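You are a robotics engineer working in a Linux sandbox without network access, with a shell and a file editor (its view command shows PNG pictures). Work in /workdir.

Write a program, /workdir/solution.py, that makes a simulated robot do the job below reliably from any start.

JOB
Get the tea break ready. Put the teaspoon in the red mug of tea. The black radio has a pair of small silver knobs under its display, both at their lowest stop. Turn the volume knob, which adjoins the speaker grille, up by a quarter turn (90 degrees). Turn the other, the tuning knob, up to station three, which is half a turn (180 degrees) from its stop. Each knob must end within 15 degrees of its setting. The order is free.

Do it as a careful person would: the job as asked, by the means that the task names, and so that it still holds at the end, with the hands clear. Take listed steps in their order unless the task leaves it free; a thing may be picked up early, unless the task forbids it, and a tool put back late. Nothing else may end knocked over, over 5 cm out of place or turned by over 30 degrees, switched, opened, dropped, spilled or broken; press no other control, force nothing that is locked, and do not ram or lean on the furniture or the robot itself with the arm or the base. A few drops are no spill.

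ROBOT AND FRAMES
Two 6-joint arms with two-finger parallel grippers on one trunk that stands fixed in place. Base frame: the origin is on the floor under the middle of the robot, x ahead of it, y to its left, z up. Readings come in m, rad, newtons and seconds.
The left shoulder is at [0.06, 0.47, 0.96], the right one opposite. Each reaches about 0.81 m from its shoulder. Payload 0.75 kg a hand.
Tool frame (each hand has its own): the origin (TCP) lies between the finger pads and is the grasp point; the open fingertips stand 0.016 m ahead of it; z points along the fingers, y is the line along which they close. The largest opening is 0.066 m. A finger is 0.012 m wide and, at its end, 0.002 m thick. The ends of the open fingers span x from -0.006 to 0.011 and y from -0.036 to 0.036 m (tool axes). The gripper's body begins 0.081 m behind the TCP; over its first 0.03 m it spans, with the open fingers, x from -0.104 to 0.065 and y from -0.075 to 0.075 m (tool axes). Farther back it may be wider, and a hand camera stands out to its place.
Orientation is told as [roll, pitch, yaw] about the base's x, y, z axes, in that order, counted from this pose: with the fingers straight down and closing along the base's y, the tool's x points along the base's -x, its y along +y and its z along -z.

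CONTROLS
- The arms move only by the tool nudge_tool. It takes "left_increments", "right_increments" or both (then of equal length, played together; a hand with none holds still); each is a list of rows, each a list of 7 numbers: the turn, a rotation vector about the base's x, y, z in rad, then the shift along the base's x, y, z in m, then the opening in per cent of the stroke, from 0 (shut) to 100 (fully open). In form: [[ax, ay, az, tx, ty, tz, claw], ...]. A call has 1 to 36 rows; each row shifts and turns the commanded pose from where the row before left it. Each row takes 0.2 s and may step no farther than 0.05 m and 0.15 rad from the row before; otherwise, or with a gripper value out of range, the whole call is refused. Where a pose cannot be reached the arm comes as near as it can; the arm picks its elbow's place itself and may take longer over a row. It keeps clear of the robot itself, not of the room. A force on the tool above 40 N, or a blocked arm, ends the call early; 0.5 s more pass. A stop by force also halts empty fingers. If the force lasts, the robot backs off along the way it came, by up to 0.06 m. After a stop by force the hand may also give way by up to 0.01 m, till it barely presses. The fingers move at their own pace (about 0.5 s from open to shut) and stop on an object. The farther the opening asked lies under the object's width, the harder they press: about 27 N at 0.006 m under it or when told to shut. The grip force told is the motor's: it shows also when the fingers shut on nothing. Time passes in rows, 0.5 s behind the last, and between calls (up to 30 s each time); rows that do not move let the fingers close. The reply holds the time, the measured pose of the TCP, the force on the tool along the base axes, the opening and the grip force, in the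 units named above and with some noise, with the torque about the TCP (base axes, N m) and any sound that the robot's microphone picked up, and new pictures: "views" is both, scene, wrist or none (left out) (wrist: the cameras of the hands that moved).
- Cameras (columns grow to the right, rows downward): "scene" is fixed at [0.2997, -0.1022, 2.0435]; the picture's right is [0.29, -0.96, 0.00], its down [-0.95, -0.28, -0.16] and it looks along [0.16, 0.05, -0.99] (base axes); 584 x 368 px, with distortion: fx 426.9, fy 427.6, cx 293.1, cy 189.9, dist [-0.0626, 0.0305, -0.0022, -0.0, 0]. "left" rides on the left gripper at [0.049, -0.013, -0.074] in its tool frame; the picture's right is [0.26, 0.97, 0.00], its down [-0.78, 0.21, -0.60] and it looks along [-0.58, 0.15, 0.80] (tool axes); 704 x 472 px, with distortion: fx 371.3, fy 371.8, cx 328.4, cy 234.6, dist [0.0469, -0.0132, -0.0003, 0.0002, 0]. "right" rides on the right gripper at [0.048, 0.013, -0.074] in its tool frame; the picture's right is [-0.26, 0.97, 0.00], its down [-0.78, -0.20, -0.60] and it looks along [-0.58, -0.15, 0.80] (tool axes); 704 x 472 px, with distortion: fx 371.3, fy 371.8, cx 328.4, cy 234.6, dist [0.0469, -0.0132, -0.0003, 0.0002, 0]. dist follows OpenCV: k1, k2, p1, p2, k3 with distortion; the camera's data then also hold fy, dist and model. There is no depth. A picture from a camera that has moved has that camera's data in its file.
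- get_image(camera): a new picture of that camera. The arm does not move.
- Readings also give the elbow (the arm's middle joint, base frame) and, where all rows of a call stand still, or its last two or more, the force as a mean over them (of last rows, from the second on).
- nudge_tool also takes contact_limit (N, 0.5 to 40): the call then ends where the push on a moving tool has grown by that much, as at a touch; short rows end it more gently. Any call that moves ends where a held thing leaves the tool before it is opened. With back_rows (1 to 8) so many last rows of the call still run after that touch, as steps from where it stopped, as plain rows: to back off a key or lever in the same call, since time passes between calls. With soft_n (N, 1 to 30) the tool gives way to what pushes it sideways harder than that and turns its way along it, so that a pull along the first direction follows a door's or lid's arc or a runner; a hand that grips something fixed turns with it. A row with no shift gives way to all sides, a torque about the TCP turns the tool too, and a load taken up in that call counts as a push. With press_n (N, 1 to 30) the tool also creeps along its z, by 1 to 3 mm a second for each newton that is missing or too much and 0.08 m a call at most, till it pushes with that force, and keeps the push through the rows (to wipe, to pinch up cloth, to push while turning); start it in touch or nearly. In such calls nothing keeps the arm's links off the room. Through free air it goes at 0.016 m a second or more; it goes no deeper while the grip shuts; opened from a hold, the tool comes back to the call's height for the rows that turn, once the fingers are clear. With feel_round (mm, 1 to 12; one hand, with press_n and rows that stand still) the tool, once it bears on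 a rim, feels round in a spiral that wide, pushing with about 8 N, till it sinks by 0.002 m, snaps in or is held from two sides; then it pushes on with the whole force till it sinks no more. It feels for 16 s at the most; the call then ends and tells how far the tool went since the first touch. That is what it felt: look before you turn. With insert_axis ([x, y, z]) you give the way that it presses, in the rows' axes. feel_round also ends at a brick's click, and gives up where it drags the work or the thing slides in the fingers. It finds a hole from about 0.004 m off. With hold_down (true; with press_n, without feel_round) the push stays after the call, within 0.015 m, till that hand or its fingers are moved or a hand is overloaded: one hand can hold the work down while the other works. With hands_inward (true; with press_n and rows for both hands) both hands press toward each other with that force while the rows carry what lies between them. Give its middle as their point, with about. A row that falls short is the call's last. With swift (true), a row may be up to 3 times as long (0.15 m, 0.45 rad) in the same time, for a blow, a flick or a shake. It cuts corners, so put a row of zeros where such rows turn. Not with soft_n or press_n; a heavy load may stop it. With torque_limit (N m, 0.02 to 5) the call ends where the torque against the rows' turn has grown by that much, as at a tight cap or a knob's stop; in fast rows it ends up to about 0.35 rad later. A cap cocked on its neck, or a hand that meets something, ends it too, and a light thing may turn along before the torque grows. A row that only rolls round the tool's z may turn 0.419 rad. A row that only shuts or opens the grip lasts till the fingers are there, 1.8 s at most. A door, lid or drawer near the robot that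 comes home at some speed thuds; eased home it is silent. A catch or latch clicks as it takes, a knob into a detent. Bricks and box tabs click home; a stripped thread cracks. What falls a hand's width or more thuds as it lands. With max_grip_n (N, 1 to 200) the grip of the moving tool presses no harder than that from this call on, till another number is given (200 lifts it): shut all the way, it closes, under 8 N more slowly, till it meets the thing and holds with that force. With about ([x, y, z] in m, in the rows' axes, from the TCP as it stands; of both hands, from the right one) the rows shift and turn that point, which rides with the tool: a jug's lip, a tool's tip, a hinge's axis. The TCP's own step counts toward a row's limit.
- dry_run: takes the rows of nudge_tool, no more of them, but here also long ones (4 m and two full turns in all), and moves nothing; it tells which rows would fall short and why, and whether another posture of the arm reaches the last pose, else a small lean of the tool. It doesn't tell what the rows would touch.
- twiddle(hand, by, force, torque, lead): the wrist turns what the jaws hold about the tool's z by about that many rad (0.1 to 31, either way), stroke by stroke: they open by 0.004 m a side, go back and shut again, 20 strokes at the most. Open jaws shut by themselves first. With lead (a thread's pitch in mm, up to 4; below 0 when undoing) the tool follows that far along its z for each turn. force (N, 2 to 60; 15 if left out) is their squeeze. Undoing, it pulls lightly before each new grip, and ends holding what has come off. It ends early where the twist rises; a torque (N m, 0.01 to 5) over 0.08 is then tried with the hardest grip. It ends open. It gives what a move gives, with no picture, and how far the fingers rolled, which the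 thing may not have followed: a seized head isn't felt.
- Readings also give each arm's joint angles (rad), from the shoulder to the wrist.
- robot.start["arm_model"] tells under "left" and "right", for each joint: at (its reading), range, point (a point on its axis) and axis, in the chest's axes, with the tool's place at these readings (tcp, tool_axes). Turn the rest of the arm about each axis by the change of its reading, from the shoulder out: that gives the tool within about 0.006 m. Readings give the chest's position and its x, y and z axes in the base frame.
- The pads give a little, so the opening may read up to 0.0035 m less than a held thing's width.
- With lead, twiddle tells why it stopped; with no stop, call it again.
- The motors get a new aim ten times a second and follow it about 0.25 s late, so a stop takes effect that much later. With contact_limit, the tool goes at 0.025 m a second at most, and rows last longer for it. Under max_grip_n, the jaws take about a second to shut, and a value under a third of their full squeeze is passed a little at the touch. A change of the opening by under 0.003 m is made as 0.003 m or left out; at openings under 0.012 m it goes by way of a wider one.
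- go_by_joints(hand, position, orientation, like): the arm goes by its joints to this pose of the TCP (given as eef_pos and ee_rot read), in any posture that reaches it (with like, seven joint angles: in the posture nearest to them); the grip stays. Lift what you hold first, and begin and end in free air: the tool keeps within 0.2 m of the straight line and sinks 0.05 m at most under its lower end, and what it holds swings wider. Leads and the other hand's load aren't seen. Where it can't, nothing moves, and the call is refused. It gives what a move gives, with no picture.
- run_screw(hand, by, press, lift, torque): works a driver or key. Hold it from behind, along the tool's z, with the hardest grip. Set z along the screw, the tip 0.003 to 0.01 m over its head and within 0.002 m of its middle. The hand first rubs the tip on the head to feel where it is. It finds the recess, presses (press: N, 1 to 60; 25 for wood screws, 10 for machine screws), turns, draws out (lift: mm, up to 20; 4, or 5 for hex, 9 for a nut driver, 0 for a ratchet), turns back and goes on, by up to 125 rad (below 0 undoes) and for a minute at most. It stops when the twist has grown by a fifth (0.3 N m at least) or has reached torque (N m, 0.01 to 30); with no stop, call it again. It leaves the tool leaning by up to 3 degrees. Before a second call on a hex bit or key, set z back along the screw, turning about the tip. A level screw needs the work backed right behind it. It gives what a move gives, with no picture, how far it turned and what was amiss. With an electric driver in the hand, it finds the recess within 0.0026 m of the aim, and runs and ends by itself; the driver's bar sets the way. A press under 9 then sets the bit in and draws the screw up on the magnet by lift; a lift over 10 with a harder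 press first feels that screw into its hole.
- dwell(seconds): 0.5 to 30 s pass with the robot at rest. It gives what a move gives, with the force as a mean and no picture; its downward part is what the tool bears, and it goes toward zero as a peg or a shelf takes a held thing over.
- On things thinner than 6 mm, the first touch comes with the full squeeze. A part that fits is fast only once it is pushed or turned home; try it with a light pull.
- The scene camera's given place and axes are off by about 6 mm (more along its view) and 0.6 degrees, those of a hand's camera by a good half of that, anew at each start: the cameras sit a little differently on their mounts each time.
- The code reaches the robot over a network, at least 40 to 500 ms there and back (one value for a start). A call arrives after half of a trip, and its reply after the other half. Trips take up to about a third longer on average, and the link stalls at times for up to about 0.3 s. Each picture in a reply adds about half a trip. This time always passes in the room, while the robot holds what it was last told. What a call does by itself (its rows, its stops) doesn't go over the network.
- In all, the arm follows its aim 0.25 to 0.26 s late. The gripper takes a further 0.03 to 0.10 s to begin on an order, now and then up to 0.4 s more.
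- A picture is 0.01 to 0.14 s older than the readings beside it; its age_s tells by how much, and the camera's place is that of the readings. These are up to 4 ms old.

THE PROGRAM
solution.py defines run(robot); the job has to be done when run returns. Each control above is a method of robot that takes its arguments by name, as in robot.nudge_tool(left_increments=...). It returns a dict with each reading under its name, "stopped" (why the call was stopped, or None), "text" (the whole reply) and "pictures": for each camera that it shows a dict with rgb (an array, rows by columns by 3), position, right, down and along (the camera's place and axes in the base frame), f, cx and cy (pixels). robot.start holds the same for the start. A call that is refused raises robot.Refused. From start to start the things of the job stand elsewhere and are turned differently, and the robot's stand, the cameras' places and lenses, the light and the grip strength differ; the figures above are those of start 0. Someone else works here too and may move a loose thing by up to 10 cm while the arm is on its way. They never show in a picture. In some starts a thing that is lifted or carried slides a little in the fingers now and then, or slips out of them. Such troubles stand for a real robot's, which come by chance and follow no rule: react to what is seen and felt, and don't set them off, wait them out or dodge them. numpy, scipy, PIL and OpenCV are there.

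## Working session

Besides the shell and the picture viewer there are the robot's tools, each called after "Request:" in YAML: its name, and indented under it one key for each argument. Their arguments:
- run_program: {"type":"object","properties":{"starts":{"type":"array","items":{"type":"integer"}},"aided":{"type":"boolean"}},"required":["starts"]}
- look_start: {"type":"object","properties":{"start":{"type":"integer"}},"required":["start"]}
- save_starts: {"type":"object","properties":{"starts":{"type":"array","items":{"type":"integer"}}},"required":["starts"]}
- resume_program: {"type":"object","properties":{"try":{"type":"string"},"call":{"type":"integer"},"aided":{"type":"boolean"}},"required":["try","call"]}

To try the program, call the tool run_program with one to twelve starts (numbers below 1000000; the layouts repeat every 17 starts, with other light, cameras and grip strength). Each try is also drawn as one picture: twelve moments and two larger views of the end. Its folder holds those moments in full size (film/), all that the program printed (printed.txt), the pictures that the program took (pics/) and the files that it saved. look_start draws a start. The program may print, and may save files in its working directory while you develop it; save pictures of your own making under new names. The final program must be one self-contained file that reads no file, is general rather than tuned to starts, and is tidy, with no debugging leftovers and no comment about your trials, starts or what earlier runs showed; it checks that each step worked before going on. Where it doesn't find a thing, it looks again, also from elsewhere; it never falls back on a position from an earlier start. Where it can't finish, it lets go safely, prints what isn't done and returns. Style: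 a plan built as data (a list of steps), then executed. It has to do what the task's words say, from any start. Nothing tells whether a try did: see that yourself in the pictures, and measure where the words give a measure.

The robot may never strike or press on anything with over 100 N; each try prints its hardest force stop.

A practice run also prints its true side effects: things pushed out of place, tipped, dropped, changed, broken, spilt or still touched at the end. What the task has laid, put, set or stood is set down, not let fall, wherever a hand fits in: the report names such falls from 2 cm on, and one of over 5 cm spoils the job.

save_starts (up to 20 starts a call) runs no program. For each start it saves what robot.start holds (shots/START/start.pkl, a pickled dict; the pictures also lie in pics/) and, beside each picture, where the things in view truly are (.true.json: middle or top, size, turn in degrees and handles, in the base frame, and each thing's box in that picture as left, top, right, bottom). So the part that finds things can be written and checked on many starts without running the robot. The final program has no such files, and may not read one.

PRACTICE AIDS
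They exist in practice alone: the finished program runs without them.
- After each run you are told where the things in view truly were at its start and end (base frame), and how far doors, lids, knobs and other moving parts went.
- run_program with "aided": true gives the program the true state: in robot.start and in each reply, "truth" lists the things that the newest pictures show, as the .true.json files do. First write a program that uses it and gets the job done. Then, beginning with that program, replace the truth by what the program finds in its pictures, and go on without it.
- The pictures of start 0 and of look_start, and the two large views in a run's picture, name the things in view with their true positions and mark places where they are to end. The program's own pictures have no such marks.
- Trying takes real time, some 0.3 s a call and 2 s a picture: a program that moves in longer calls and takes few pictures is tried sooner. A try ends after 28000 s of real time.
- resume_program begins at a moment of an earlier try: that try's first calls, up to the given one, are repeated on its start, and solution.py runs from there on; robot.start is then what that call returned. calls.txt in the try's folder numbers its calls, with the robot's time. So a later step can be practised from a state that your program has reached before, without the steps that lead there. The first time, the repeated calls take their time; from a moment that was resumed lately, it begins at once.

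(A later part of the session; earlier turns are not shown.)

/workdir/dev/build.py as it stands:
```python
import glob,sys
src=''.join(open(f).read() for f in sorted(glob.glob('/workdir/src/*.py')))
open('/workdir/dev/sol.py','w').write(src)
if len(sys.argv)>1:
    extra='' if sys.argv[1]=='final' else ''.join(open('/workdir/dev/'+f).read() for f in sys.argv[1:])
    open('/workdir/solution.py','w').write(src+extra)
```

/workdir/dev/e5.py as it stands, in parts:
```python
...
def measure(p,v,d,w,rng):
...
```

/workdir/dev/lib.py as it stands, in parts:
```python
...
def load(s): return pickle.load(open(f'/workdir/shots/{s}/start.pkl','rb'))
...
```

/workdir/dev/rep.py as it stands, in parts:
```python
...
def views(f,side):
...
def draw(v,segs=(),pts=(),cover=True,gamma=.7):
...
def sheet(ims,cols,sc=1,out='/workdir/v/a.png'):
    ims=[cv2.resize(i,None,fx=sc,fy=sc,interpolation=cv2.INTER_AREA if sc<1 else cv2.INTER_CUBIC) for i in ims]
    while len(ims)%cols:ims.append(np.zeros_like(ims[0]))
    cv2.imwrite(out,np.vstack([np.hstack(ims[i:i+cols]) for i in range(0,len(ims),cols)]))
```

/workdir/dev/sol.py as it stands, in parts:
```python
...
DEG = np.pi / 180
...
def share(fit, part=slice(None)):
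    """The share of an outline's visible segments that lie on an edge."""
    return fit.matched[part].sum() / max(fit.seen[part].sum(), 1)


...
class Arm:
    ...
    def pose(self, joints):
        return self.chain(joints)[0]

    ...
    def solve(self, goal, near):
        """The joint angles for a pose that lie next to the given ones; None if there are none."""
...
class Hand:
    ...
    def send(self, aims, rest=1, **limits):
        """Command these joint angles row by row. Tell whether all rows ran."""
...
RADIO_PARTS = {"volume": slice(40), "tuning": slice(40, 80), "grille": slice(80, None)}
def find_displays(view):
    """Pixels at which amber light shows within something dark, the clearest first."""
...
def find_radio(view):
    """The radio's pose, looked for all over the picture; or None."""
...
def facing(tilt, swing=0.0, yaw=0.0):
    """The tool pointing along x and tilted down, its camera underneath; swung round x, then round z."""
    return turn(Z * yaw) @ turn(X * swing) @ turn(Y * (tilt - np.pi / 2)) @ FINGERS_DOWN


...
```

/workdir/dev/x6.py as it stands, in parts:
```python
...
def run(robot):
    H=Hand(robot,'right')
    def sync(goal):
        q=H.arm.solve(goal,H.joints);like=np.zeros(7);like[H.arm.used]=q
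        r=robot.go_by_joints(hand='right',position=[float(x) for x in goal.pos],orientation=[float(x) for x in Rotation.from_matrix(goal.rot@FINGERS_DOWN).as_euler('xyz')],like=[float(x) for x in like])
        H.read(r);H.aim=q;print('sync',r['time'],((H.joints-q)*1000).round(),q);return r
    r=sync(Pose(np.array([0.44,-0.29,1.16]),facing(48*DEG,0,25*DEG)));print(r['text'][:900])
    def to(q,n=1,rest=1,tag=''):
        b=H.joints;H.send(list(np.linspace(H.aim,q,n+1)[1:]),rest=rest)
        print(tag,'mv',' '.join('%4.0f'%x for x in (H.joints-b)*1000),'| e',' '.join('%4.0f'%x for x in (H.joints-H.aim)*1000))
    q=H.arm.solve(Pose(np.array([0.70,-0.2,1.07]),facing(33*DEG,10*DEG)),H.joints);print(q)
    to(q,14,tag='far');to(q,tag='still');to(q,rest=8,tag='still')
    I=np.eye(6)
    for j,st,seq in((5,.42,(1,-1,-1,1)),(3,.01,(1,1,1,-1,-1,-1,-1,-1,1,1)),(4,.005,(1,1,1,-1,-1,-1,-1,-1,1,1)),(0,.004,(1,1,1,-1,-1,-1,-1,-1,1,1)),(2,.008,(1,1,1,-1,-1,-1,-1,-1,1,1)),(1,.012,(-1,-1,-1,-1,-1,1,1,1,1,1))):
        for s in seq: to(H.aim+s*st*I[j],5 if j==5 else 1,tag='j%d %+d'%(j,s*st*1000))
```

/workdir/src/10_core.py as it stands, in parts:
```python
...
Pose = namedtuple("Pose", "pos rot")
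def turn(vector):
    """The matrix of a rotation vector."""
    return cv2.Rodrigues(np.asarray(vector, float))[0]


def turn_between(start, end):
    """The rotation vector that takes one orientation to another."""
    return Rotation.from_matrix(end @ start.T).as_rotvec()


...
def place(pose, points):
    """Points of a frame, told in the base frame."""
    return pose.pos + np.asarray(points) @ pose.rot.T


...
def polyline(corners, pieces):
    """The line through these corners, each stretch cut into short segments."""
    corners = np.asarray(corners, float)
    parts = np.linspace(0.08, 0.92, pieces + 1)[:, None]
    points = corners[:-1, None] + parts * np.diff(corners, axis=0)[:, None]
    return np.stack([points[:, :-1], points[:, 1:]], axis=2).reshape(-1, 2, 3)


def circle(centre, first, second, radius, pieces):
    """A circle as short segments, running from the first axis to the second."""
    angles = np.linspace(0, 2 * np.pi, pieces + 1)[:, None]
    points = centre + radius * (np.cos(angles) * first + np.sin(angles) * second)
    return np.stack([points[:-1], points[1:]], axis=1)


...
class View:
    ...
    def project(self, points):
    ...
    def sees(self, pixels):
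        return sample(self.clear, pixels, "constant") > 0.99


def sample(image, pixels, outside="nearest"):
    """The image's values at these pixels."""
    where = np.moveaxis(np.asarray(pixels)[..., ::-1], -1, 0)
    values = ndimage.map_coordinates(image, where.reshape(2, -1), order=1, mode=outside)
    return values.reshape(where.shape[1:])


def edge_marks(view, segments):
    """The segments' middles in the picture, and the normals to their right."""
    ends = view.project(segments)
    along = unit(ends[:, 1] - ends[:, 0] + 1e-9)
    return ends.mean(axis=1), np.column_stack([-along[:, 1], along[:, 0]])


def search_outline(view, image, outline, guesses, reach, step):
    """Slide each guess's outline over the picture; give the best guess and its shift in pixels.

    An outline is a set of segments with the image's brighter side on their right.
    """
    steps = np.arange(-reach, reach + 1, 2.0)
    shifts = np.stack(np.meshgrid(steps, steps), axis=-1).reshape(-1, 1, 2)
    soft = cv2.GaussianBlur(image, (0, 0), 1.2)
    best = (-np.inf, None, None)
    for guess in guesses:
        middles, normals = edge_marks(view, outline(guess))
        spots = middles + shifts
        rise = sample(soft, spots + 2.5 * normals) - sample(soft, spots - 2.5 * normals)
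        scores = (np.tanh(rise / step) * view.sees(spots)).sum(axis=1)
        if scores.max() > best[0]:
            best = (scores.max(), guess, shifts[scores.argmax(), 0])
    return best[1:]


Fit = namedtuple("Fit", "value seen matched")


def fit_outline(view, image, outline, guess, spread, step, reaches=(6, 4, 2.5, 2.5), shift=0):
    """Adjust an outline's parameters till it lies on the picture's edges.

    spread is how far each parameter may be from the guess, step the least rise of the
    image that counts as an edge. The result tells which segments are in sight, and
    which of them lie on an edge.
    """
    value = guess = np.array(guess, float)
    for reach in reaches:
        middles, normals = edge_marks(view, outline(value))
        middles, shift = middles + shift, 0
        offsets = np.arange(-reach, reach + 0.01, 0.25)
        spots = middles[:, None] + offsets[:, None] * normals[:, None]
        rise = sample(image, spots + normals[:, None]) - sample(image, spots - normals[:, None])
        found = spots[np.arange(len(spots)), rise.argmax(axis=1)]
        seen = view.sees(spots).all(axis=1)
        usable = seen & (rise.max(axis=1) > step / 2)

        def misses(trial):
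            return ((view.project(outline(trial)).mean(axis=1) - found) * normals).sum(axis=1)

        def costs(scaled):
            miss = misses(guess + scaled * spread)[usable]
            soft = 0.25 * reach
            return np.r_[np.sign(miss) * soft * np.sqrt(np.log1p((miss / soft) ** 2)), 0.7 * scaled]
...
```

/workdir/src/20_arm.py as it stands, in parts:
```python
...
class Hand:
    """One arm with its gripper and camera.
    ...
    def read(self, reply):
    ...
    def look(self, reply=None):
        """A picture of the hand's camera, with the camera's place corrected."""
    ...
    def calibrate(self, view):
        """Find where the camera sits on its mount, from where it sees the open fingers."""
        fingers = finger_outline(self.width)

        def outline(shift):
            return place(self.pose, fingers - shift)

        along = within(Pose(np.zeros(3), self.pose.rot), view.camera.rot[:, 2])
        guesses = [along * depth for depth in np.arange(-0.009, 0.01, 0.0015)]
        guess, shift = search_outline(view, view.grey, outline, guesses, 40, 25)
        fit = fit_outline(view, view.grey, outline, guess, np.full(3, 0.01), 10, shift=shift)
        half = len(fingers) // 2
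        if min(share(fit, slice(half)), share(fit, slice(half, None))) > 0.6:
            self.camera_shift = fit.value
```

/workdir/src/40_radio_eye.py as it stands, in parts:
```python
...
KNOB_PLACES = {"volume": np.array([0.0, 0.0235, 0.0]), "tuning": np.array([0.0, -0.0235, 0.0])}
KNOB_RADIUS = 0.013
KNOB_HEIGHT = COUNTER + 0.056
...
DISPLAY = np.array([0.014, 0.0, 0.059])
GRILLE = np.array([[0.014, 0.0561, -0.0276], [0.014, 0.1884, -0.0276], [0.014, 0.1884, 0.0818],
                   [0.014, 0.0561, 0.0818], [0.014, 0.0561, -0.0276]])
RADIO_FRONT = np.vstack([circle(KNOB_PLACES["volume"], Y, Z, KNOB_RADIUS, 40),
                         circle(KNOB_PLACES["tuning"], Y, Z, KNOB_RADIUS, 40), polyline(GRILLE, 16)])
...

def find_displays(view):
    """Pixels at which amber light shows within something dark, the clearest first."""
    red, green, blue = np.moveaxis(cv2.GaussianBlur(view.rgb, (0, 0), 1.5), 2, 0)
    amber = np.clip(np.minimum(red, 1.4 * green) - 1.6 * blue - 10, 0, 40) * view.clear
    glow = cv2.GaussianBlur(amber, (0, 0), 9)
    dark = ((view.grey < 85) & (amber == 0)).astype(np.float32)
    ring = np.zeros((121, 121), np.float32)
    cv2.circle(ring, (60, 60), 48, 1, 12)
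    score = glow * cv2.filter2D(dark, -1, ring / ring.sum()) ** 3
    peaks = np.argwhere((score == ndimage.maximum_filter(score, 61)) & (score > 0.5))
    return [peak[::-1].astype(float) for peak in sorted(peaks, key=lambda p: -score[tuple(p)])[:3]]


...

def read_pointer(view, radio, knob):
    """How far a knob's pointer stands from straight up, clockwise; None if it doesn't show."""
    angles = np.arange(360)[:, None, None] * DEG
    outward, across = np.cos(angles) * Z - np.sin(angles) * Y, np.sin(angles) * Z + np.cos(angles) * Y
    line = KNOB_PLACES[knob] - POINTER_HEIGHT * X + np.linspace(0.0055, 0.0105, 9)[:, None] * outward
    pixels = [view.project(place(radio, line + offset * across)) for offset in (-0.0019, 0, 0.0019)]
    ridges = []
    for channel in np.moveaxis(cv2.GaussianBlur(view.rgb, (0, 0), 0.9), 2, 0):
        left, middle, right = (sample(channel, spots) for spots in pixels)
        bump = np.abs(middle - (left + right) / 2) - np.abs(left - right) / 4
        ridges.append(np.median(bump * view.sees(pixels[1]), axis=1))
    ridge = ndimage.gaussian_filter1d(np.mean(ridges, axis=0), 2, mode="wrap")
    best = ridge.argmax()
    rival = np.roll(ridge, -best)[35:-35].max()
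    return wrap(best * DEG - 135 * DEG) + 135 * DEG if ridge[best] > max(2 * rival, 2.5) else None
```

Request:
run_program:
  starts: [0]
  aided: true

```text
start 0: the program ran to its end; ended at 36 s after 31 calls; force stops 0; side effects: none; picture: runs/012_start0/film.png
truly, at the start (base frame, m): teaspoon middle [0.545, 0.14, 0.917], turned 120.0 degrees; red mug middle [0.368, 0.077, 0.958], turned 111.0 degrees; site radio volume knob middle [0.771, -0.202, 0.966], turned to 0.0 degrees (shut 0.0, open 270.0); site radio tuning knob middle [0.771, -0.249, 0.966], turned to 0.0 degrees (shut 0.0, open 270.0); blue mug middle [0.438, 0.586, 0.958], turned -130.0 degrees; lid middle [0.51, -0.15, 0.998], turned -90.0 degrees; yellow mug middle [0.456, 0.303, 0.958], turned -70.0 degrees; biscuit tin middle [0.51, -0.15, 0.952], turned -90.0 degrees; milk mug middle [0.59, 0.581, 0.965], turned -90.0 degrees; bread slice middle [0.41, -0.39, 0.917]; kettle switch middle [0.633, 0.513, 0.948], turned to 0.0 degrees (shut 0.0, open 14.0); kettle lid middle [0.731, 0.565, 1.125], turned to -0.0 degrees (shut 0.0, open 82.0)
truly, at the end (base frame, m): teaspoon middle [0.545, 0.14, 0.917], turned 120.0 degrees; red mug middle [0.368, 0.077, 0.958], turned 111.0 degrees; site radio volume knob middle [0.771, -0.202, 0.966], turned to 0.0 degrees (shut 0.0, open 270.0); site radio tuning knob middle [0.771, -0.249, 0.966], turned to 0.0 degrees (shut 0.0, open 270.0); site radio middle [0.822, -0.15, 1.006], turned -90.0 degrees; lid middle [0.51, -0.15, 0.998], turned -90.0 degrees; biscuit tin middle [0.51, -0.15, 0.952], turned -90.0 degrees; site radio cord middle [0.873, -0.348, 0.95]; site radio plug middle [0.918, -0.37, 1.06],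 turned -90.0 degrees; toaster lever middle [0.691, -0.5, 1.036], slid to -0.0 (shut 0.0, open 0.076); toaster middle [0.722, -0.5, 1.005], turned -90.0 degrees; blue mug middle [0.438, 0.586, 0.958], turned -130.0 degrees; yellow mug middle [0.456, 0.303, 0.958], turned -70.0 degrees; fan heater cord middle [0.89, 0.045, 0.949]; fan heater heat dial middle [0.79, 0.105, 1.144], turned to 0.0 degrees (shut 0.0, open 120.0); toaster browning dial middle [0.582, -0.53, 0.948], turned to 100.0 degrees (shut 0.0, open 250.0)
truly, parts that move: site radio volume knob turns from 0 (shut) to 270 (open) degrees: 0 at the start, 0 to 0 on the way, 0 at the end; site radio tuning knob turns from 0 (shut) to 270 (open) degrees: 0 at the start, 0 to 0 on the way, 0 at the end; kettle switch turns from 0 (shut) to 14 (open) degrees: 0 at the start, 0 to 0 on the way, 0 at the end; kettle lid turns from 0 (shut) to 82 (open) degrees: -0 at the start, -0 to -0 on the way, -0 at the end; toaster browning dial turns from 0 (shut) to 250 (open) degrees: 100 at the start, 100 to 100 on the way, 100 at the end; toaster lever slides from 0 (shut) to 76 (open) mm: -0 at the start, -0 to -0 on the way, -0 at the end; fan heater heat dial turns from 0 (shut) to 120 (open) degrees: 0 at the start, 0 to 0 on the way, 0 at the end
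8. -3.] [-22.1 -12.2  -5.1]
zero 7.2 [  0.4   0.4 -13.1] [-8. 23.  0.] [ 1. 17. -2.  6.  8. -3.] [-20.2 -11.7  -4. ]
zero 8.0 [  0.4   0.5 -13. ] [-8. 23.  0.] [ 1. 17. -2.  6.  8. -3.] [-19.4 -11.4  -5. ]
zero 8.7 [  0.5   0.6 -13. ] [-8. 23.  0.] [ 1. 18. -2.  6.  8. -3.] [-18.  -11.1  -4.1]
zero 9.5 [  0.5   0.7 -12.9] [-8. 22. -2.] [ 1. 18. -4.  6.  8. -3.] [-16.5 -10.1  -3.4]
zero 10.3 [  0.9   1.  -12.9] [-8. 22. -2.] [ 1. 18. -4.  6.  8. -3.] [-15.9 -10.2  -3.7]
dwell 12.9 [  1.1   1.2 -12.9] [-8. 22. -2.] [ 1. 18. -6.  6.  8. -3.] [-14.3  -8.1  -1.6]
dwell 15.4 [  1.1   1.4 -13. ] [-8. 22. -1.] [ 1. 20. -6.  6.  8. -3.] [-6.8 -4.   0.7]
dwell 18.0 [  0.9   1.6 -13.4] [-8. 22. -1.] [ 1. 20. -6.  6.  8. -3.] [-6.8 -3.7  0.7]
tiny 18.7 [  0.9   1.6 -13.5] [-8. 22. -1.] [ 1. 20. -6.  6.  8. -3.] [-2.3 -0.8  2.4]
tiny 19.5 [  1.2   1.7 -15. ] [-10.  24.   0.] [ 1. 22. -4.  6.  6. -3.] [9.4 6.5 5.7]
tiny 20.3 [  1.2   1.6 -15.3] [-10.  24.   0.] [ 1. 22. -2.  6.  6. -3.] [7.3 4.1 4.3]
tiny 21.0 [  1.2   1.6 -15.5] [-10.  24.   0.] [ 1. 22. -2.  6.  6. -3.] [10.2  6.   6.7]
tiny 21.8 [  1.    1.5 -15.6] [-10.  25.   1.] [ 1. 22. -2.  6.  6. -3.] [9.1 6.  5.6]
tiny 22.6 [  1.    1.5 -15.9] [-10.  25.   1.] [ 1. 22.  0.  6.  6. -3.] [6.  3.2 3.2]
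tiny 23.3 [  1.    1.4 -16. ] [-10.  25.   1.] [ 1. 22.  0.  6.  6. -3.] [5.3 3.1 3.2]
tiny 24.1 [  0.9   1.2 -16.3] [-10.  25.   1.] [ 1. 22.  0.  6.  6. -3.] [4.6 3.  2.8]
wig 25.1 [  0.9   1.2 -16.4] [-10.  25.   1.] [ 1. 22.  0.  6.  6. -3.] [-1.7 -0.7  0.1]
wig 26.0 [  0.9   1.2 -16.4] [-10.  25.   1.] [ 1. 22.  0.  6.  6. -3.] [6.9 4.9 3. ]
wig 27.0 [  0.9   1.1 -16.6] [-10.  25.   1.] [ 1. 22.  0.  6.  6. -3.] [3.7 3.1 2.1]
wig 28.0 [  0.9   1.  -16.8] [-11.  25.  -1.] [ 1. 22.  0.  6.  6. -3.] [4.2 3.9 2.4]
wig 28.9 [  0.9   1.  -16.8] [-11.  25.  -1.] [ 1. 22.  0.  6.  6. -3.] [-6.2 -4.4 -3.2]
wig 29.9 [  1.    1.  -16.8] [-11.  25.  -1.] [ 1. 22.  0.  5.  6. -3.] [2.7 0.5 2. ]
wig 30.9 [  1.1   1.  -16.8] [-10.  26.  -1.] [ 1. 22.  0.  5.  6. -1.] [10.9  6.5  6.2]
wig 31.8 [  1.2   1.3 -16.8] [-11.  26.  -0.] [ 1. 22.  1.  5.  4. -1.] [-0.3 -0.9  0.4]
claw 32.8 [  1.3   1.  -16.8] [-12.  27.  -0.] [ 1. 22.  1.  1.  6. -1.] [-6.7 -4.6 -1.6]
claw 33.7 [  1.1   1.3 -17. ] [-10.  27.  -2.] [ 1. 22.  1.  5.  6. -1.] [-5.2 -2.4 -1.5]
claw 34.5 [  1.2   1.  -17. ] [-12.  27.  -1.] [ 1. 22.  0.  3.  6. -1.] [-6.6 -3.9 -1.9]
claw 35.7 [  1.    1.4 -17.1] [-10.  27.  -1.] [ 1. 22.  0.  6.  6. -1.] [-4.5 -3.3 -0.8]
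```

```bash
cd /workdir/dev; cat > e13.py <<'E'
from rep import *
from sol import *
ims=[]
orig=sol.fit_outline
def spy(*a,**k):
    f=orig(*a,**k)
    if len(f.seen)>100:
        print('   ',[(round(share(f,p),2),f.matched[p].sum()) for p in RADIO_PARTS.values()],f.value*1000);spy.o=a[2](f.value)
    return f
V=views('../runs/010_start0/log.pkl','right')
sol.fit_outline=spy
for v in V[1:7]:
    spy.o=np.zeros((0,2,3));d=find_displays(v);print(v.i,d);r=find_radio(v)
    ims.append(draw(v,[spy.o],d)[40:300,150:550])
sheet(ims,3,1.15)
E
python3 e13.py
```

```text
3 []
5 []
7 []
9 []
11 []
13 [array([604., 109.])]
    [(np.float64(0.32), np.int64(13)), (np.float64(0.38), np.int64(15)), (np.float64(0.37), np.int64(14))] [  -1.8  -20.3    4.1 -117.3  -62.3   73.8]
```

View /workdir/v/a.png

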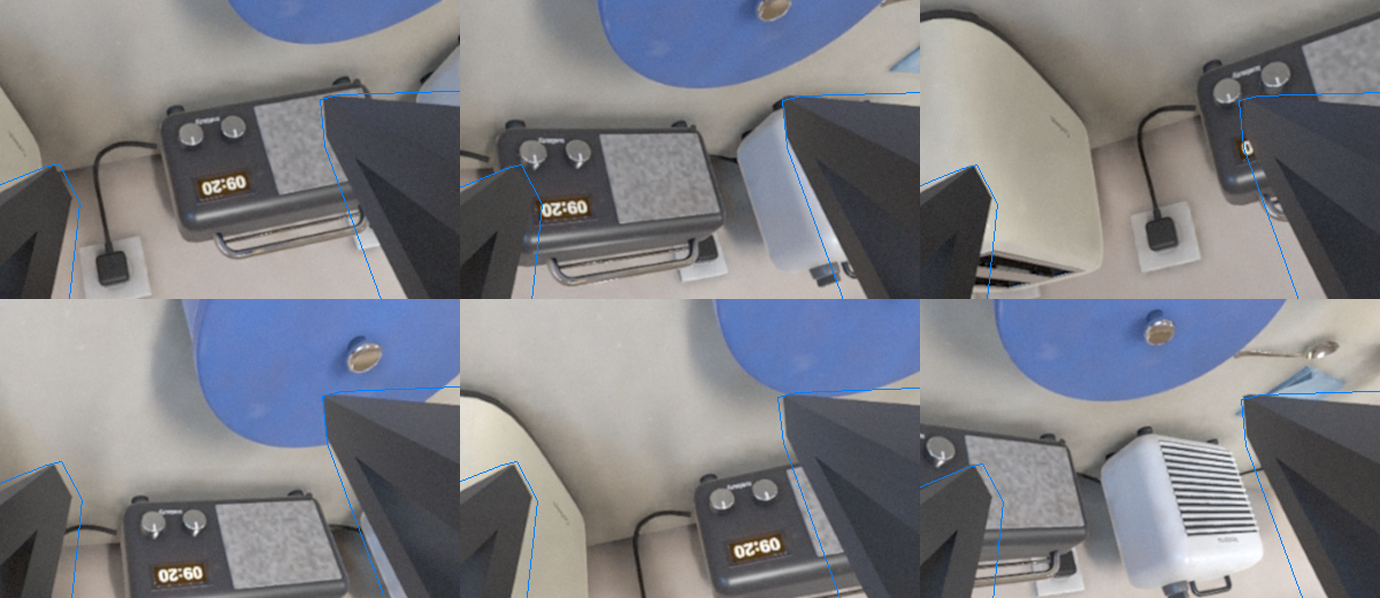

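```bash
cd /workdir/src; python3 - <<'E'
s=open('10_core.py').read()
a=s.index("def search_outline(");
s=s[:a]+'''def brighter(image):
    """A measure of edges: how much brighter the image is on a line's right than on its left."""
    return lambda spots, step: sample(image, spots + step) - sample(image, spots - step)


def differing(image):
    """A measure of edges that doesn't mind which side is the brighter one."""
    return lambda spots, step: np.abs(brighter(image)(spots, step))


def search_outline(view, edge, outline, guesses, reach, strong):
    """Slide each guess's outline over the picture; give the best guess and its shift in pixels.

    An outline is a set of short segments; edge measures the picture across them, and
    counts in full from the value strong on.
    """
    steps = np.arange(-reach, reach + 1, 2.0)
    shifts = np.stack(np.meshgrid(steps, steps), axis=-1).reshape(-1, 1, 2)
    best = (-np.inf, None, None)
    for guess in guesses:
        middles, normals = edge_marks(view, outline(guess))
        spots = middles + shifts
        scores = (np.tanh(edge(spots, 2.5 * normals) / strong) * view.sees(spots)).sum(axis=1)
        if scores.max() > best[0]:
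            best = (scores.max(), guess, shifts[scores.argmax(), 0])
    return best[1:]


'''+s[s.index("Fit = namedtuple"):]
s=s.replace("def fit_outline(view, image, outline, guess, spread, step, reaches","def fit_outline(view, edge, outline, guess, spread, least, reaches")
s=s.replace('''step the least rise of the
    image that counts as an edge.''','''least the weakest edge
    that counts.''')
s=s.replace("rise = sample(image, spots + normals[:, None]) - sample(image, spots - normals[:, None])","rise = edge(spots, normals[:, None])").replace("rise.max(axis=1) > step / 2","rise.max(axis=1) > least")
open('10_core.py','w').write(s)
s=open('20_arm.py').read()
s=s.replace("search_outline(view, view.grey,","search_outline(view, brighter(view.grey),").replace("fit_outline(view, view.grey, outline, guess, np.full(3, 0.01), 10,","fit_outline(view, brighter(view.grey), outline, guess, np.full(3, 0.01), 5,")
open('20_arm.py','w').write(s)
s=open('40_radio_eye.py').read()
a=s.index("def find_displays(");b=s.index("def read_pointer(")
s=s[:a]+'''def guess_radios(view):
    """Places where the picture looks like the radio's dark front with its bright parts, best first."""
    cell = 0.003
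    y, z = np.meshgrid(np.arange(-0.045, 0.115, cell), np.arange(-0.033, 0.09, cell))
    grille = (y > GRILLE[0, 1]) & (z > GRILLE[0, 2]) & (z < GRILLE[2, 2])
    digits = (np.abs(y - DISPLAY[1]) < 0.023) & (np.abs(z - DISPLAY[2]) < 0.007)
    knobs = np.hypot(np.abs(y) - KNOB_PLACES["volume"][1], z + 0.006) < KNOB_RADIUS
    pattern = cv2.GaussianBlur((grille + digits + 0.7 * knobs).astype(np.float32), (0, 0), 1)
    corner = np.array([GRILLE[0, 0], y[0, 0], z[0, 0]])
    shade = np.log(cv2.GaussianBlur(view.grey, (0, 0), 1.5) + 15)
    found = []
    for distance in 0.11 * 1.08 ** np.arange(22):
        y, z = np.meshgrid(view.camera.pos[1] + np.arange(-0.5, 0.6, cell),
                           KNOB_HEIGHT + np.arange(-0.05 - 0.13 * distance, 0.11 + 0.13 * distance, cell))
        wall = np.stack([np.full(y.shape, view.camera.pos[0] + distance), y, z], axis=-1)
        pixels = view.project(wall)
        upright = np.where(view.sees(pixels), sample(shade, pixels), np.median(shade))
        upright += 0.02 * (-1) ** np.arange(y.shape[1])
        _, score, _, (column, row) = cv2.minMaxLoc(cv2.matchTemplate(upright, pattern, cv2.TM_CCOEFF_NORMED))
        found.append((score, wall[row, column] - corner))
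    return [spot for score, spot in sorted(found, key=lambda f: -f[0])[:3] if score > 0.45]


def fit_radio(view, guesses, reach, spread, needed, measure=brighter):
    """The radio's pose next to one of the guesses; None unless the needed parts show there.

    reach is how many pixels the guesses may be off, spread how far the pose may be changed.
    """
    edge = measure(view.grey)
    parts = np.vstack([RADIO_PARTS[part] for part in needed])
    near, shift = search_outline(view, edge, lambda pose: place(pose, parts), guesses, reach, 20)

    def pose_of(change):
        return Pose(near.pos + near.rot @ change[:3], turn(change[3:]) @ near.rot)

    fit = fit_outline(view, edge, lambda change: place(pose_of(change), parts), np.zeros(6),
                      np.array(spread), 3, (7, 5, 3, 2.5, 2.5), shift)
    owner = np.concatenate([[part] * len(RADIO_PARTS[part]) for part in needed])
    if all(share(fit, owner == part) > 0.6 and fit.matched[owner == part].sum() >= 14 for part in needed):
        return pose_of(fit.value)
    return None


def find_radio(view):
    """The radio's pose, looked for all over the picture; or None."""
    for spot in guess_radios(view):
        guesses = [Pose(view.camera.pos + scale * (spot - view.camera.pos), turn([roll, 0, yaw]))
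                   for scale in (0.95, 1, 1.05) for roll in (-0.07, 0, 0.07) for yaw in (-0.2, 0, 0.2)]
        radio = fit_radio(view, guesses, 12, [0.03] * 3 + [0.1] * 3, RADIO_PARTS)
        if radio:
            return radio
    return None


'''+s[b:]
a=s.index("RADIO_FRONT =");b=s.index("def guess_radios")
s=s[:a]+'''RADIO_PARTS = {"volume": circle(KNOB_PLACES["volume"], Y, Z, KNOB_RADIUS, 40),
               "tuning": circle(KNOB_PLACES["tuning"], Y, Z, KNOB_RADIUS, 40),
               "grille": polyline(GRILLE, 16)}


'''+s[b:]
open('40_radio_eye.py','w').write(s)
E
cd ../dev; python3 build.py; cat > t_radio.py <<'E'
from rep import *
import time,glob,lib
ims=[];V=[]
for f in ['009_start0','009_start6','009_start14','010_start0']:
    for v in views(f'../runs/{f}/log.pkl','right'):
        if f=='010_start0' and v.i>21:continue
        v.i=f'{f[4:]}:{v.i}';V.append(v)
for s in range(20,57):
    st=lib.load(s)
    class R: start=st
    v=sol.Hand(R,'right').look(st);v.i=f's{s}';V.append(v)
for v in V:
        t=time.time();r=sol.find_radio(v)
        if r is not None:
            a=[sol.read_pointer(v,r,k) for k in sol.KNOB_PLACES]
            print(v.i,(r.pos*1000).round(),np.degrees(sol.turn_between(np.eye(3),r.rot)).round(),[x if x is None else round(x/sol.DEG) for x in a],round(time.time()-t,1))
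        else: ims.append(draw(v,[],[v.project(p) for p in sol.guess_radios(v)]))
if ims:sheet(ims,6,.33)
E
python3 t_radio.py | paste - - | cut -c1-170
```

```text
start0:6 [ 768. -215.  983.] [-2. -3. -0.] [3, 1] 0.2	start0:9 [ 766. -229.  969.] [-4. -3. -1.] [2, 1] 0.2
start0:16 [ 769. -223.  977.] [-3. -3. -1.] [2, 1] 0.2	start0:24 [ 767. -218.  980.] [-3. -4. -0.] [2, 2] 0.2
start0:31 [ 763. -215.  976.] [-3. -3.  1.] [2, 1] 0.2	start0:43 [ 763. -215.  975.] [-3. -4.  1.] [2, 1] 0.2
start6:0 [ 702. -251.  934.] [-1.  5.  4.] [1, 1] 0.2	start6:2 [ 699. -285.  934.] [-2.  5.  0.] [3, 1] 0.2
start6:10 [ 710. -288.  945.] [-2.  4.  0.] [1, 0] 0.2	start6:18 [ 710. -267.  959.] [1. 2. 3.] [1, 1] 0.2
start6:33 [ 709. -278.  950.] [-1.  4.  2.] [2, 1] 0.2	start6:40 [ 717. -286.  952.] [-1.  2.  1.] [1, 2] 0.2
start6:56 [ 717. -286.  952.] [-1.  2.  1.] [1, 1] 0.2	start14:0 [ 775. -259.  975.] [-5. -0. -2.] [2, 1] 0.2
start14:7 [ 769. -235.  970.] [-4. -1. -2.] [2, 0] 0.2	start14:11 [ 761. -228.  946.] [-4.  1.  1.] [1, 1] 0.2
start14:19 [ 766. -234.  959.] [-4.  0. -1.] [2, 1] 0.2	start14:24 [ 770. -231.  966.] [-4. -1. -1.] [2, 1] 0.2
start14:27 [ 765. -222.  956.] [-4.  1.  1.] [1, 1] 0.2	start14:35 [ 769. -226.  964.] [-4. -1. -0.] [1, 1] 0.4
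start0:3 [ 771. -226.  989.] [-3. -3. -1.] [3, 0] 0.2	start0:5 [ 773. -236.  981.] [-3. -2. -1.] [1, 0] 0.2
start0:9 [ 774. -235.  986.] [-3. -3. -1.] [3, 1] 0.2	start0:11 [ 773. -227.  989.] [-3. -1. -2.] [4, 1] 0.2
start0:15 [ 774. -211.  993.] [-2. -2.  0.] [3, 1] 0.2	start0:17 [ 765. -219.  975.] [-3. -3.  0.] [1, 1] 0.2
s20 [ 713. -172.  962.] [-0.  1. -1.] [2, 1] 0.2	s21 [ 765. -276.  957.] [-2.  2.  1.] [1, 1] 0.2
s23 [ 708. -250.  937.] [-1.  5.  5.] [1, 0] 0.2	s24 [ 717. -295.  968.] [-2.  1. -2.] [2, 1] 0.2
s25 [ 712. -262.  952.] [-1.  3.  2.] [5, 2] 0.2	s26 [ 765. -227.  962.] [ 0.  2. -1.] [2, 2] 0.2
s27 [ 723. -232.  977.] [-2. -0. -1.] [2, 0] 0.2	s28 [ 720. -349.  981.] [-2. -1. -3.] [1, 2] 0.2
s30 [ 710. -342.  958.] [-1.  2. -2.] [2, 0] 0.2	s32 [ 766. -203.  950.] [-0.  3.  3.] [3, 1] 0.2
s33 [ 712. -326.  965.] [ 1.  1. -3.] [1, 1] 0.2	s36 [ 741. -205.  926.] [2. 6. 2.] [0, 0] 0.2
s37 [ 715. -173.  964.] [ 0.  1. -0.] [1, 1] 0.2	s40 [ 701. -250.  934.] [-1.  5.  4.] [2, 1] 0.2
s41 [ 717. -289.  966.] [-2.  1. -1.] [1, 2] 0.2	s42 [ 710. -261.  950.] [-1.  4.  3.] [0, 0] 0.2
s43 [ 764. -232.  961.] [-0.  2. -1.] [1, -1] 0.2	s44 [ 723. -237.  978.] [-3.  0. -1.] [2, 1] 0.2
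s45 [ 718. -347.  977.] [-2. -1. -3.] [1, 0] 0.2	s47 [ 712. -341.  961.] [-0.  2. -2.] [1, 1] 0.2
s50 [ 706. -325.  954.] [ 2.  2. -2.] [1, 1] 0.2	s53 [ 745. -204.  915.] [2. 7. 2.] [2, 0] 0.2
s55 [ 767. -274.  960.] [-2.  2.  1.] [2, 1] 0.2	
```

View /workdir/v/a.png

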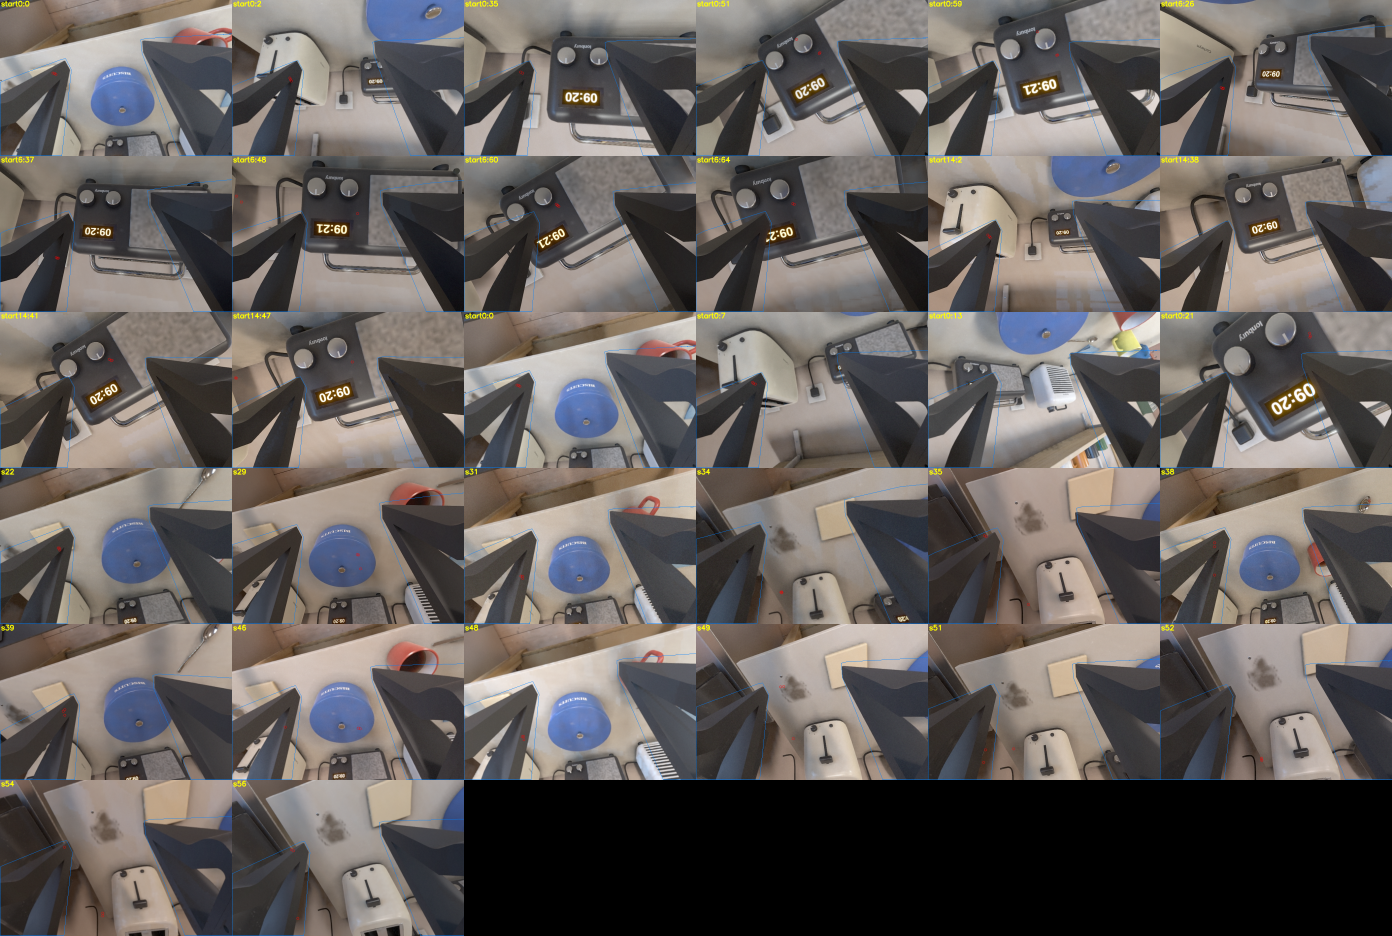

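```bash
cd /workdir/dev; python3 - <<'E'
s=open('x6.py').read()
a=s.index("    r=sync(");
s=s[:a]+'''    r=sync(Pose(np.array([0.44,-0.29,1.16]),facing(48*DEG,0,25*DEG)))
    q=H.arm.solve(Pose(np.array([0.73,-0.2,1.06]),facing(30*DEG,15*DEG)),H.joints);print(q)
    H.send(list(np.linspace(H.aim,q,15)[1:]));I=np.eye(6)
    H.send([H.aim-.02*I[1]+.002*I[2]],rest=8)
    P=[H.pose]
    def show(tag,r=None):
        if r:H.read(r)
        print(tag,((H.pose.pos-P[0].pos)*1000).round(1),((H.joints-H.aim)*1000).round(),H.force)
    show('relaxed')
    for n in(8,2):
      for s in(-.5,1,-1,1,-.5):
        z=H.arm.pose(H.aim).rot[:,2];H.aim=H.aim+s*.8*I[5]
        show('rows%d'%n,robot.nudge_tool(right_increments=[[*map(float,z*s*.8/n),0,0,0,100]]*n+[[0]*6+[100]]))
    for s in(-.5,1,-1,1,-.5):
        sync(H.arm.pose(H.aim+s*.8*I[5]));show('joints')
    for s in(.8,-.8,1.5):
        r=robot.twiddle(hand='right',by=s,force=5);show('tw',r);print(r['text'][-150:].replace('\\n',' '),r['time'])
'''
s=s.replace("print('sync',r['time'],((H.joints-q)*1000).round(),q);","")
open('x8.py','w').write(s)
E
python3 build.py dbg.py x8.py
```

```text
(no output)
```

Request:
run_program:
  starts: [0]
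  aided: true

```text
start 0: the program ran to its end; ended at 42 s after 21 calls; force stops 0; side effects: none; picture: runs/013_start0/film.png
truly, at the start (base frame, m): teaspoon middle [0.545, 0.14, 0.917], turned 120.0 degrees; red mug middle [0.368, 0.077, 0.958], turned 111.0 degrees; site radio volume knob middle [0.771, -0.202, 0.966], turned to 0.0 degrees (shut 0.0, open 270.0); site radio tuning knob middle [0.771, -0.249, 0.966], turned to 0.0 degrees (shut 0.0, open 270.0); blue mug middle [0.438, 0.586, 0.958], turned -130.0 degrees; lid middle [0.51, -0.15, 0.998], turned -90.0 degrees; yellow mug middle [0.456, 0.303, 0.958], turned -70.0 degrees; biscuit tin middle [0.51, -0.15, 0.952], turned -90.0 degrees; milk mug middle [0.59, 0.581, 0.965], turned -90.0 degrees; bread slice middle [0.41, -0.39, 0.917]; kettle switch middle [0.633, 0.513, 0.948], turned to 0.0 degrees (shut 0.0, open 14.0); kettle lid middle [0.731, 0.565, 1.125], turned to -0.0 degrees (shut 0.0, open 82.0)
truly, at the end (base frame, m): teaspoon middle [0.545, 0.14, 0.917], turned 120.0 degrees; red mug middle [0.368, 0.077, 0.958], turned 111.0 degrees; site radio volume knob middle [0.771, -0.202, 0.966], turned to 0.0 degrees (shut 0.0, open 270.0); site radio tuning knob middle [0.771, -0.249, 0.966], turned to 0.0 degrees (shut 0.0, open 270.0); site radio middle [0.822, -0.15, 1.006], turned -90.0 degrees; site radio cord middle [0.873, -0.348, 0.95]; site radio plug middle [0.918, -0.37, 1.06], turned -90.0 degrees; lid middle [0.51, -0.15, 0.998], turned -90.0 degrees; biscuit tin middle [0.51, -0.15, 0.952], turned -90.0 degrees; toaster middle [0.722, -0.5, 1.005], turned -90.0 degrees; toaster lever middle [0.691, -0.5, 1.036], slid to -0.0 (shut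 0.0, open 0.076); blue mug middle [0.438, 0.586, 0.958], turned -130.0 degrees; fan heater cord middle [0.89, 0.045, 0.949]; yellow mug middle [0.456, 0.303, 0.958], turned -70.0 degrees; fan heater heat dial middle [0.79, 0.105, 1.144], turned to 0.0 degrees (shut 0.0, open 120.0); toaster browning dial middle [0.582, -0.53, 0.948], turned to 100.0 degrees (shut 0.0, open 250.0)
truly, parts that move: site radio volume knob turns from 0 (shut) to 270 (open) degrees: 0 at the start, 0 to 0 on the way, 0 at the end; site radio tuning knob turns from 0 (shut) to 270 (open) degrees: 0 at the start, 0 to 0 on the way, 0 at the end; kettle switch turns from 0 (shut) to 14 (open) degrees: 0 at the start, 0 to 0 on the way, 0 at the end; kettle lid turns from 0 (shut) to 82 (open) degrees: -0 at the start, -0 to -0 on the way, -0 at the end; toaster browning dial turns from 0 (shut) to 250 (open) degrees: 100 at the start, 100 to 100 on the way, 100 at the end; toaster lever slides from 0 (shut) to 76 (open) mm: -0 at the start, -0 to -0 on the way, -0 at the end; fan heater heat dial turns from 0 (shut) to 120 (open) degrees: 0 at the start, 0 to 0 on the way, 0 at the end
[ 0.456  0.79   0.69  -0.444  0.666  0.81 ]
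relaxed [0. 0. 0.] [ 0. 38.  1.  2.  4.  3.] [13.2  6.4  2.3]
rows8 [-0.2 -0.2  0.6] [ 0. 39. -4.  5. 11.  0.] [14.4  7.5  2.3]
rows8 [-0.3  0.4 -0.6] [ 0. 37.  3.  7.  4. -9.] [14.8  8.   3. ]
rows8 [-0.3 -0.4 -1.4] [-0. 36.  8.  1.  2.  4.] [-6.3 -4.4 -5.2]
rows8 [-0.3  0.2 -2.9] [ 1. 36. 13. -3. -4. -2.] [ 3.6  1.9 -1.9]
rows8 [-0.6 -0.4 -0.1] [-0. 35.  4.  5.  6. -1.] [-12.1  -6.5  -6.6]
rows2 [-0.7 -0.1 -0.2] [-1. 33.  8.  7.  2. -4.] [-14.3  -7.1  -6.5]
rows2 [ 0.  -0.1  0.9] [-1. 34.  7.  2. -2. -3.] [20.5 11.1  4.8]
rows2 [-0.5  0.2  2.2] [-1. 33.  2. 11.  3. -6.] [-2.1  0.7 -3. ]
rows2 [ 0.1 -0.5  2.8] [-0. 33.  4. -2.  0.  2.] [15.4  8.2  3.9]
rows2 [-0.3  0.   2.2] [-0. 34.  1.  7.  4.  1.] [-2.  -0.2 -2.7]
joints [-0.3  0.  -0.2] [ 0. 35.  8.  1. -0.  8.] [13.5  6.2  0.1]
joints [-0.8 -1.   2.6] [-1. 32.  3.  6.  9. -9.] [-14.6  -8.5  -5.6]
joints [-0.1 -0.6  2.2] [-0. 33.  4. -2.  2. 12.] [11.9  7.4  3.2]
joints [-0.8 -0.6 -0.7] [ -1.  32.  14.   4.  -1. -12.] [-13.5  -8.   -7.6]
joints [-0.9 -1.  -0.5] [ 0. 33.  9. -0.  6. 15.] [-11.7  -7.5  -6.3]
  [call 19] the jaws are shut, and hold nothing []
tw [-0.5 -0.4  1.6] [-0. 32.  9.  2. -1.  3.] [5.  3.1 0. ]
0, 0.9602] chest axes: [[1.0, 0.0, 0.0], [0.0, 1.0, 0.0], [0.0, 0.0, 1.0]] fingers rolled: 0.0 strokes: 0 stopped: the jaws are shut, and hold nothing 38.0
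  [call 20] the jaws are shut, and hold nothing []
tw [-0.5 -0.3  1.9] [ 0. 31. 10. -1. -2.  5.] [ 4.1  3.  -0.6]
0, 0.9602] chest axes: [[1.0, 0.0, 0.0], [0.0, 1.0, 0.0], [0.0, 0.0, 1.0]] fingers rolled: 0.0 strokes: 0 stopped: the jaws are shut, and hold nothing 40.0
  [call 21] the jaws are shut, and hold nothing []
tw [-0.5 -0.5  2. ] [-0. 30. 11. -1. -2.  4.] [ 5.1  3.7 -0.5]
0, 0.9602] chest axes: [[1.0, 0.0, 0.0], [0.0, 1.0, 0.0], [0.0, 0.0, 1.0]] fingers rolled: 0.0 strokes: 0 stopped: the jaws are shut, and hold nothing 42.1
```

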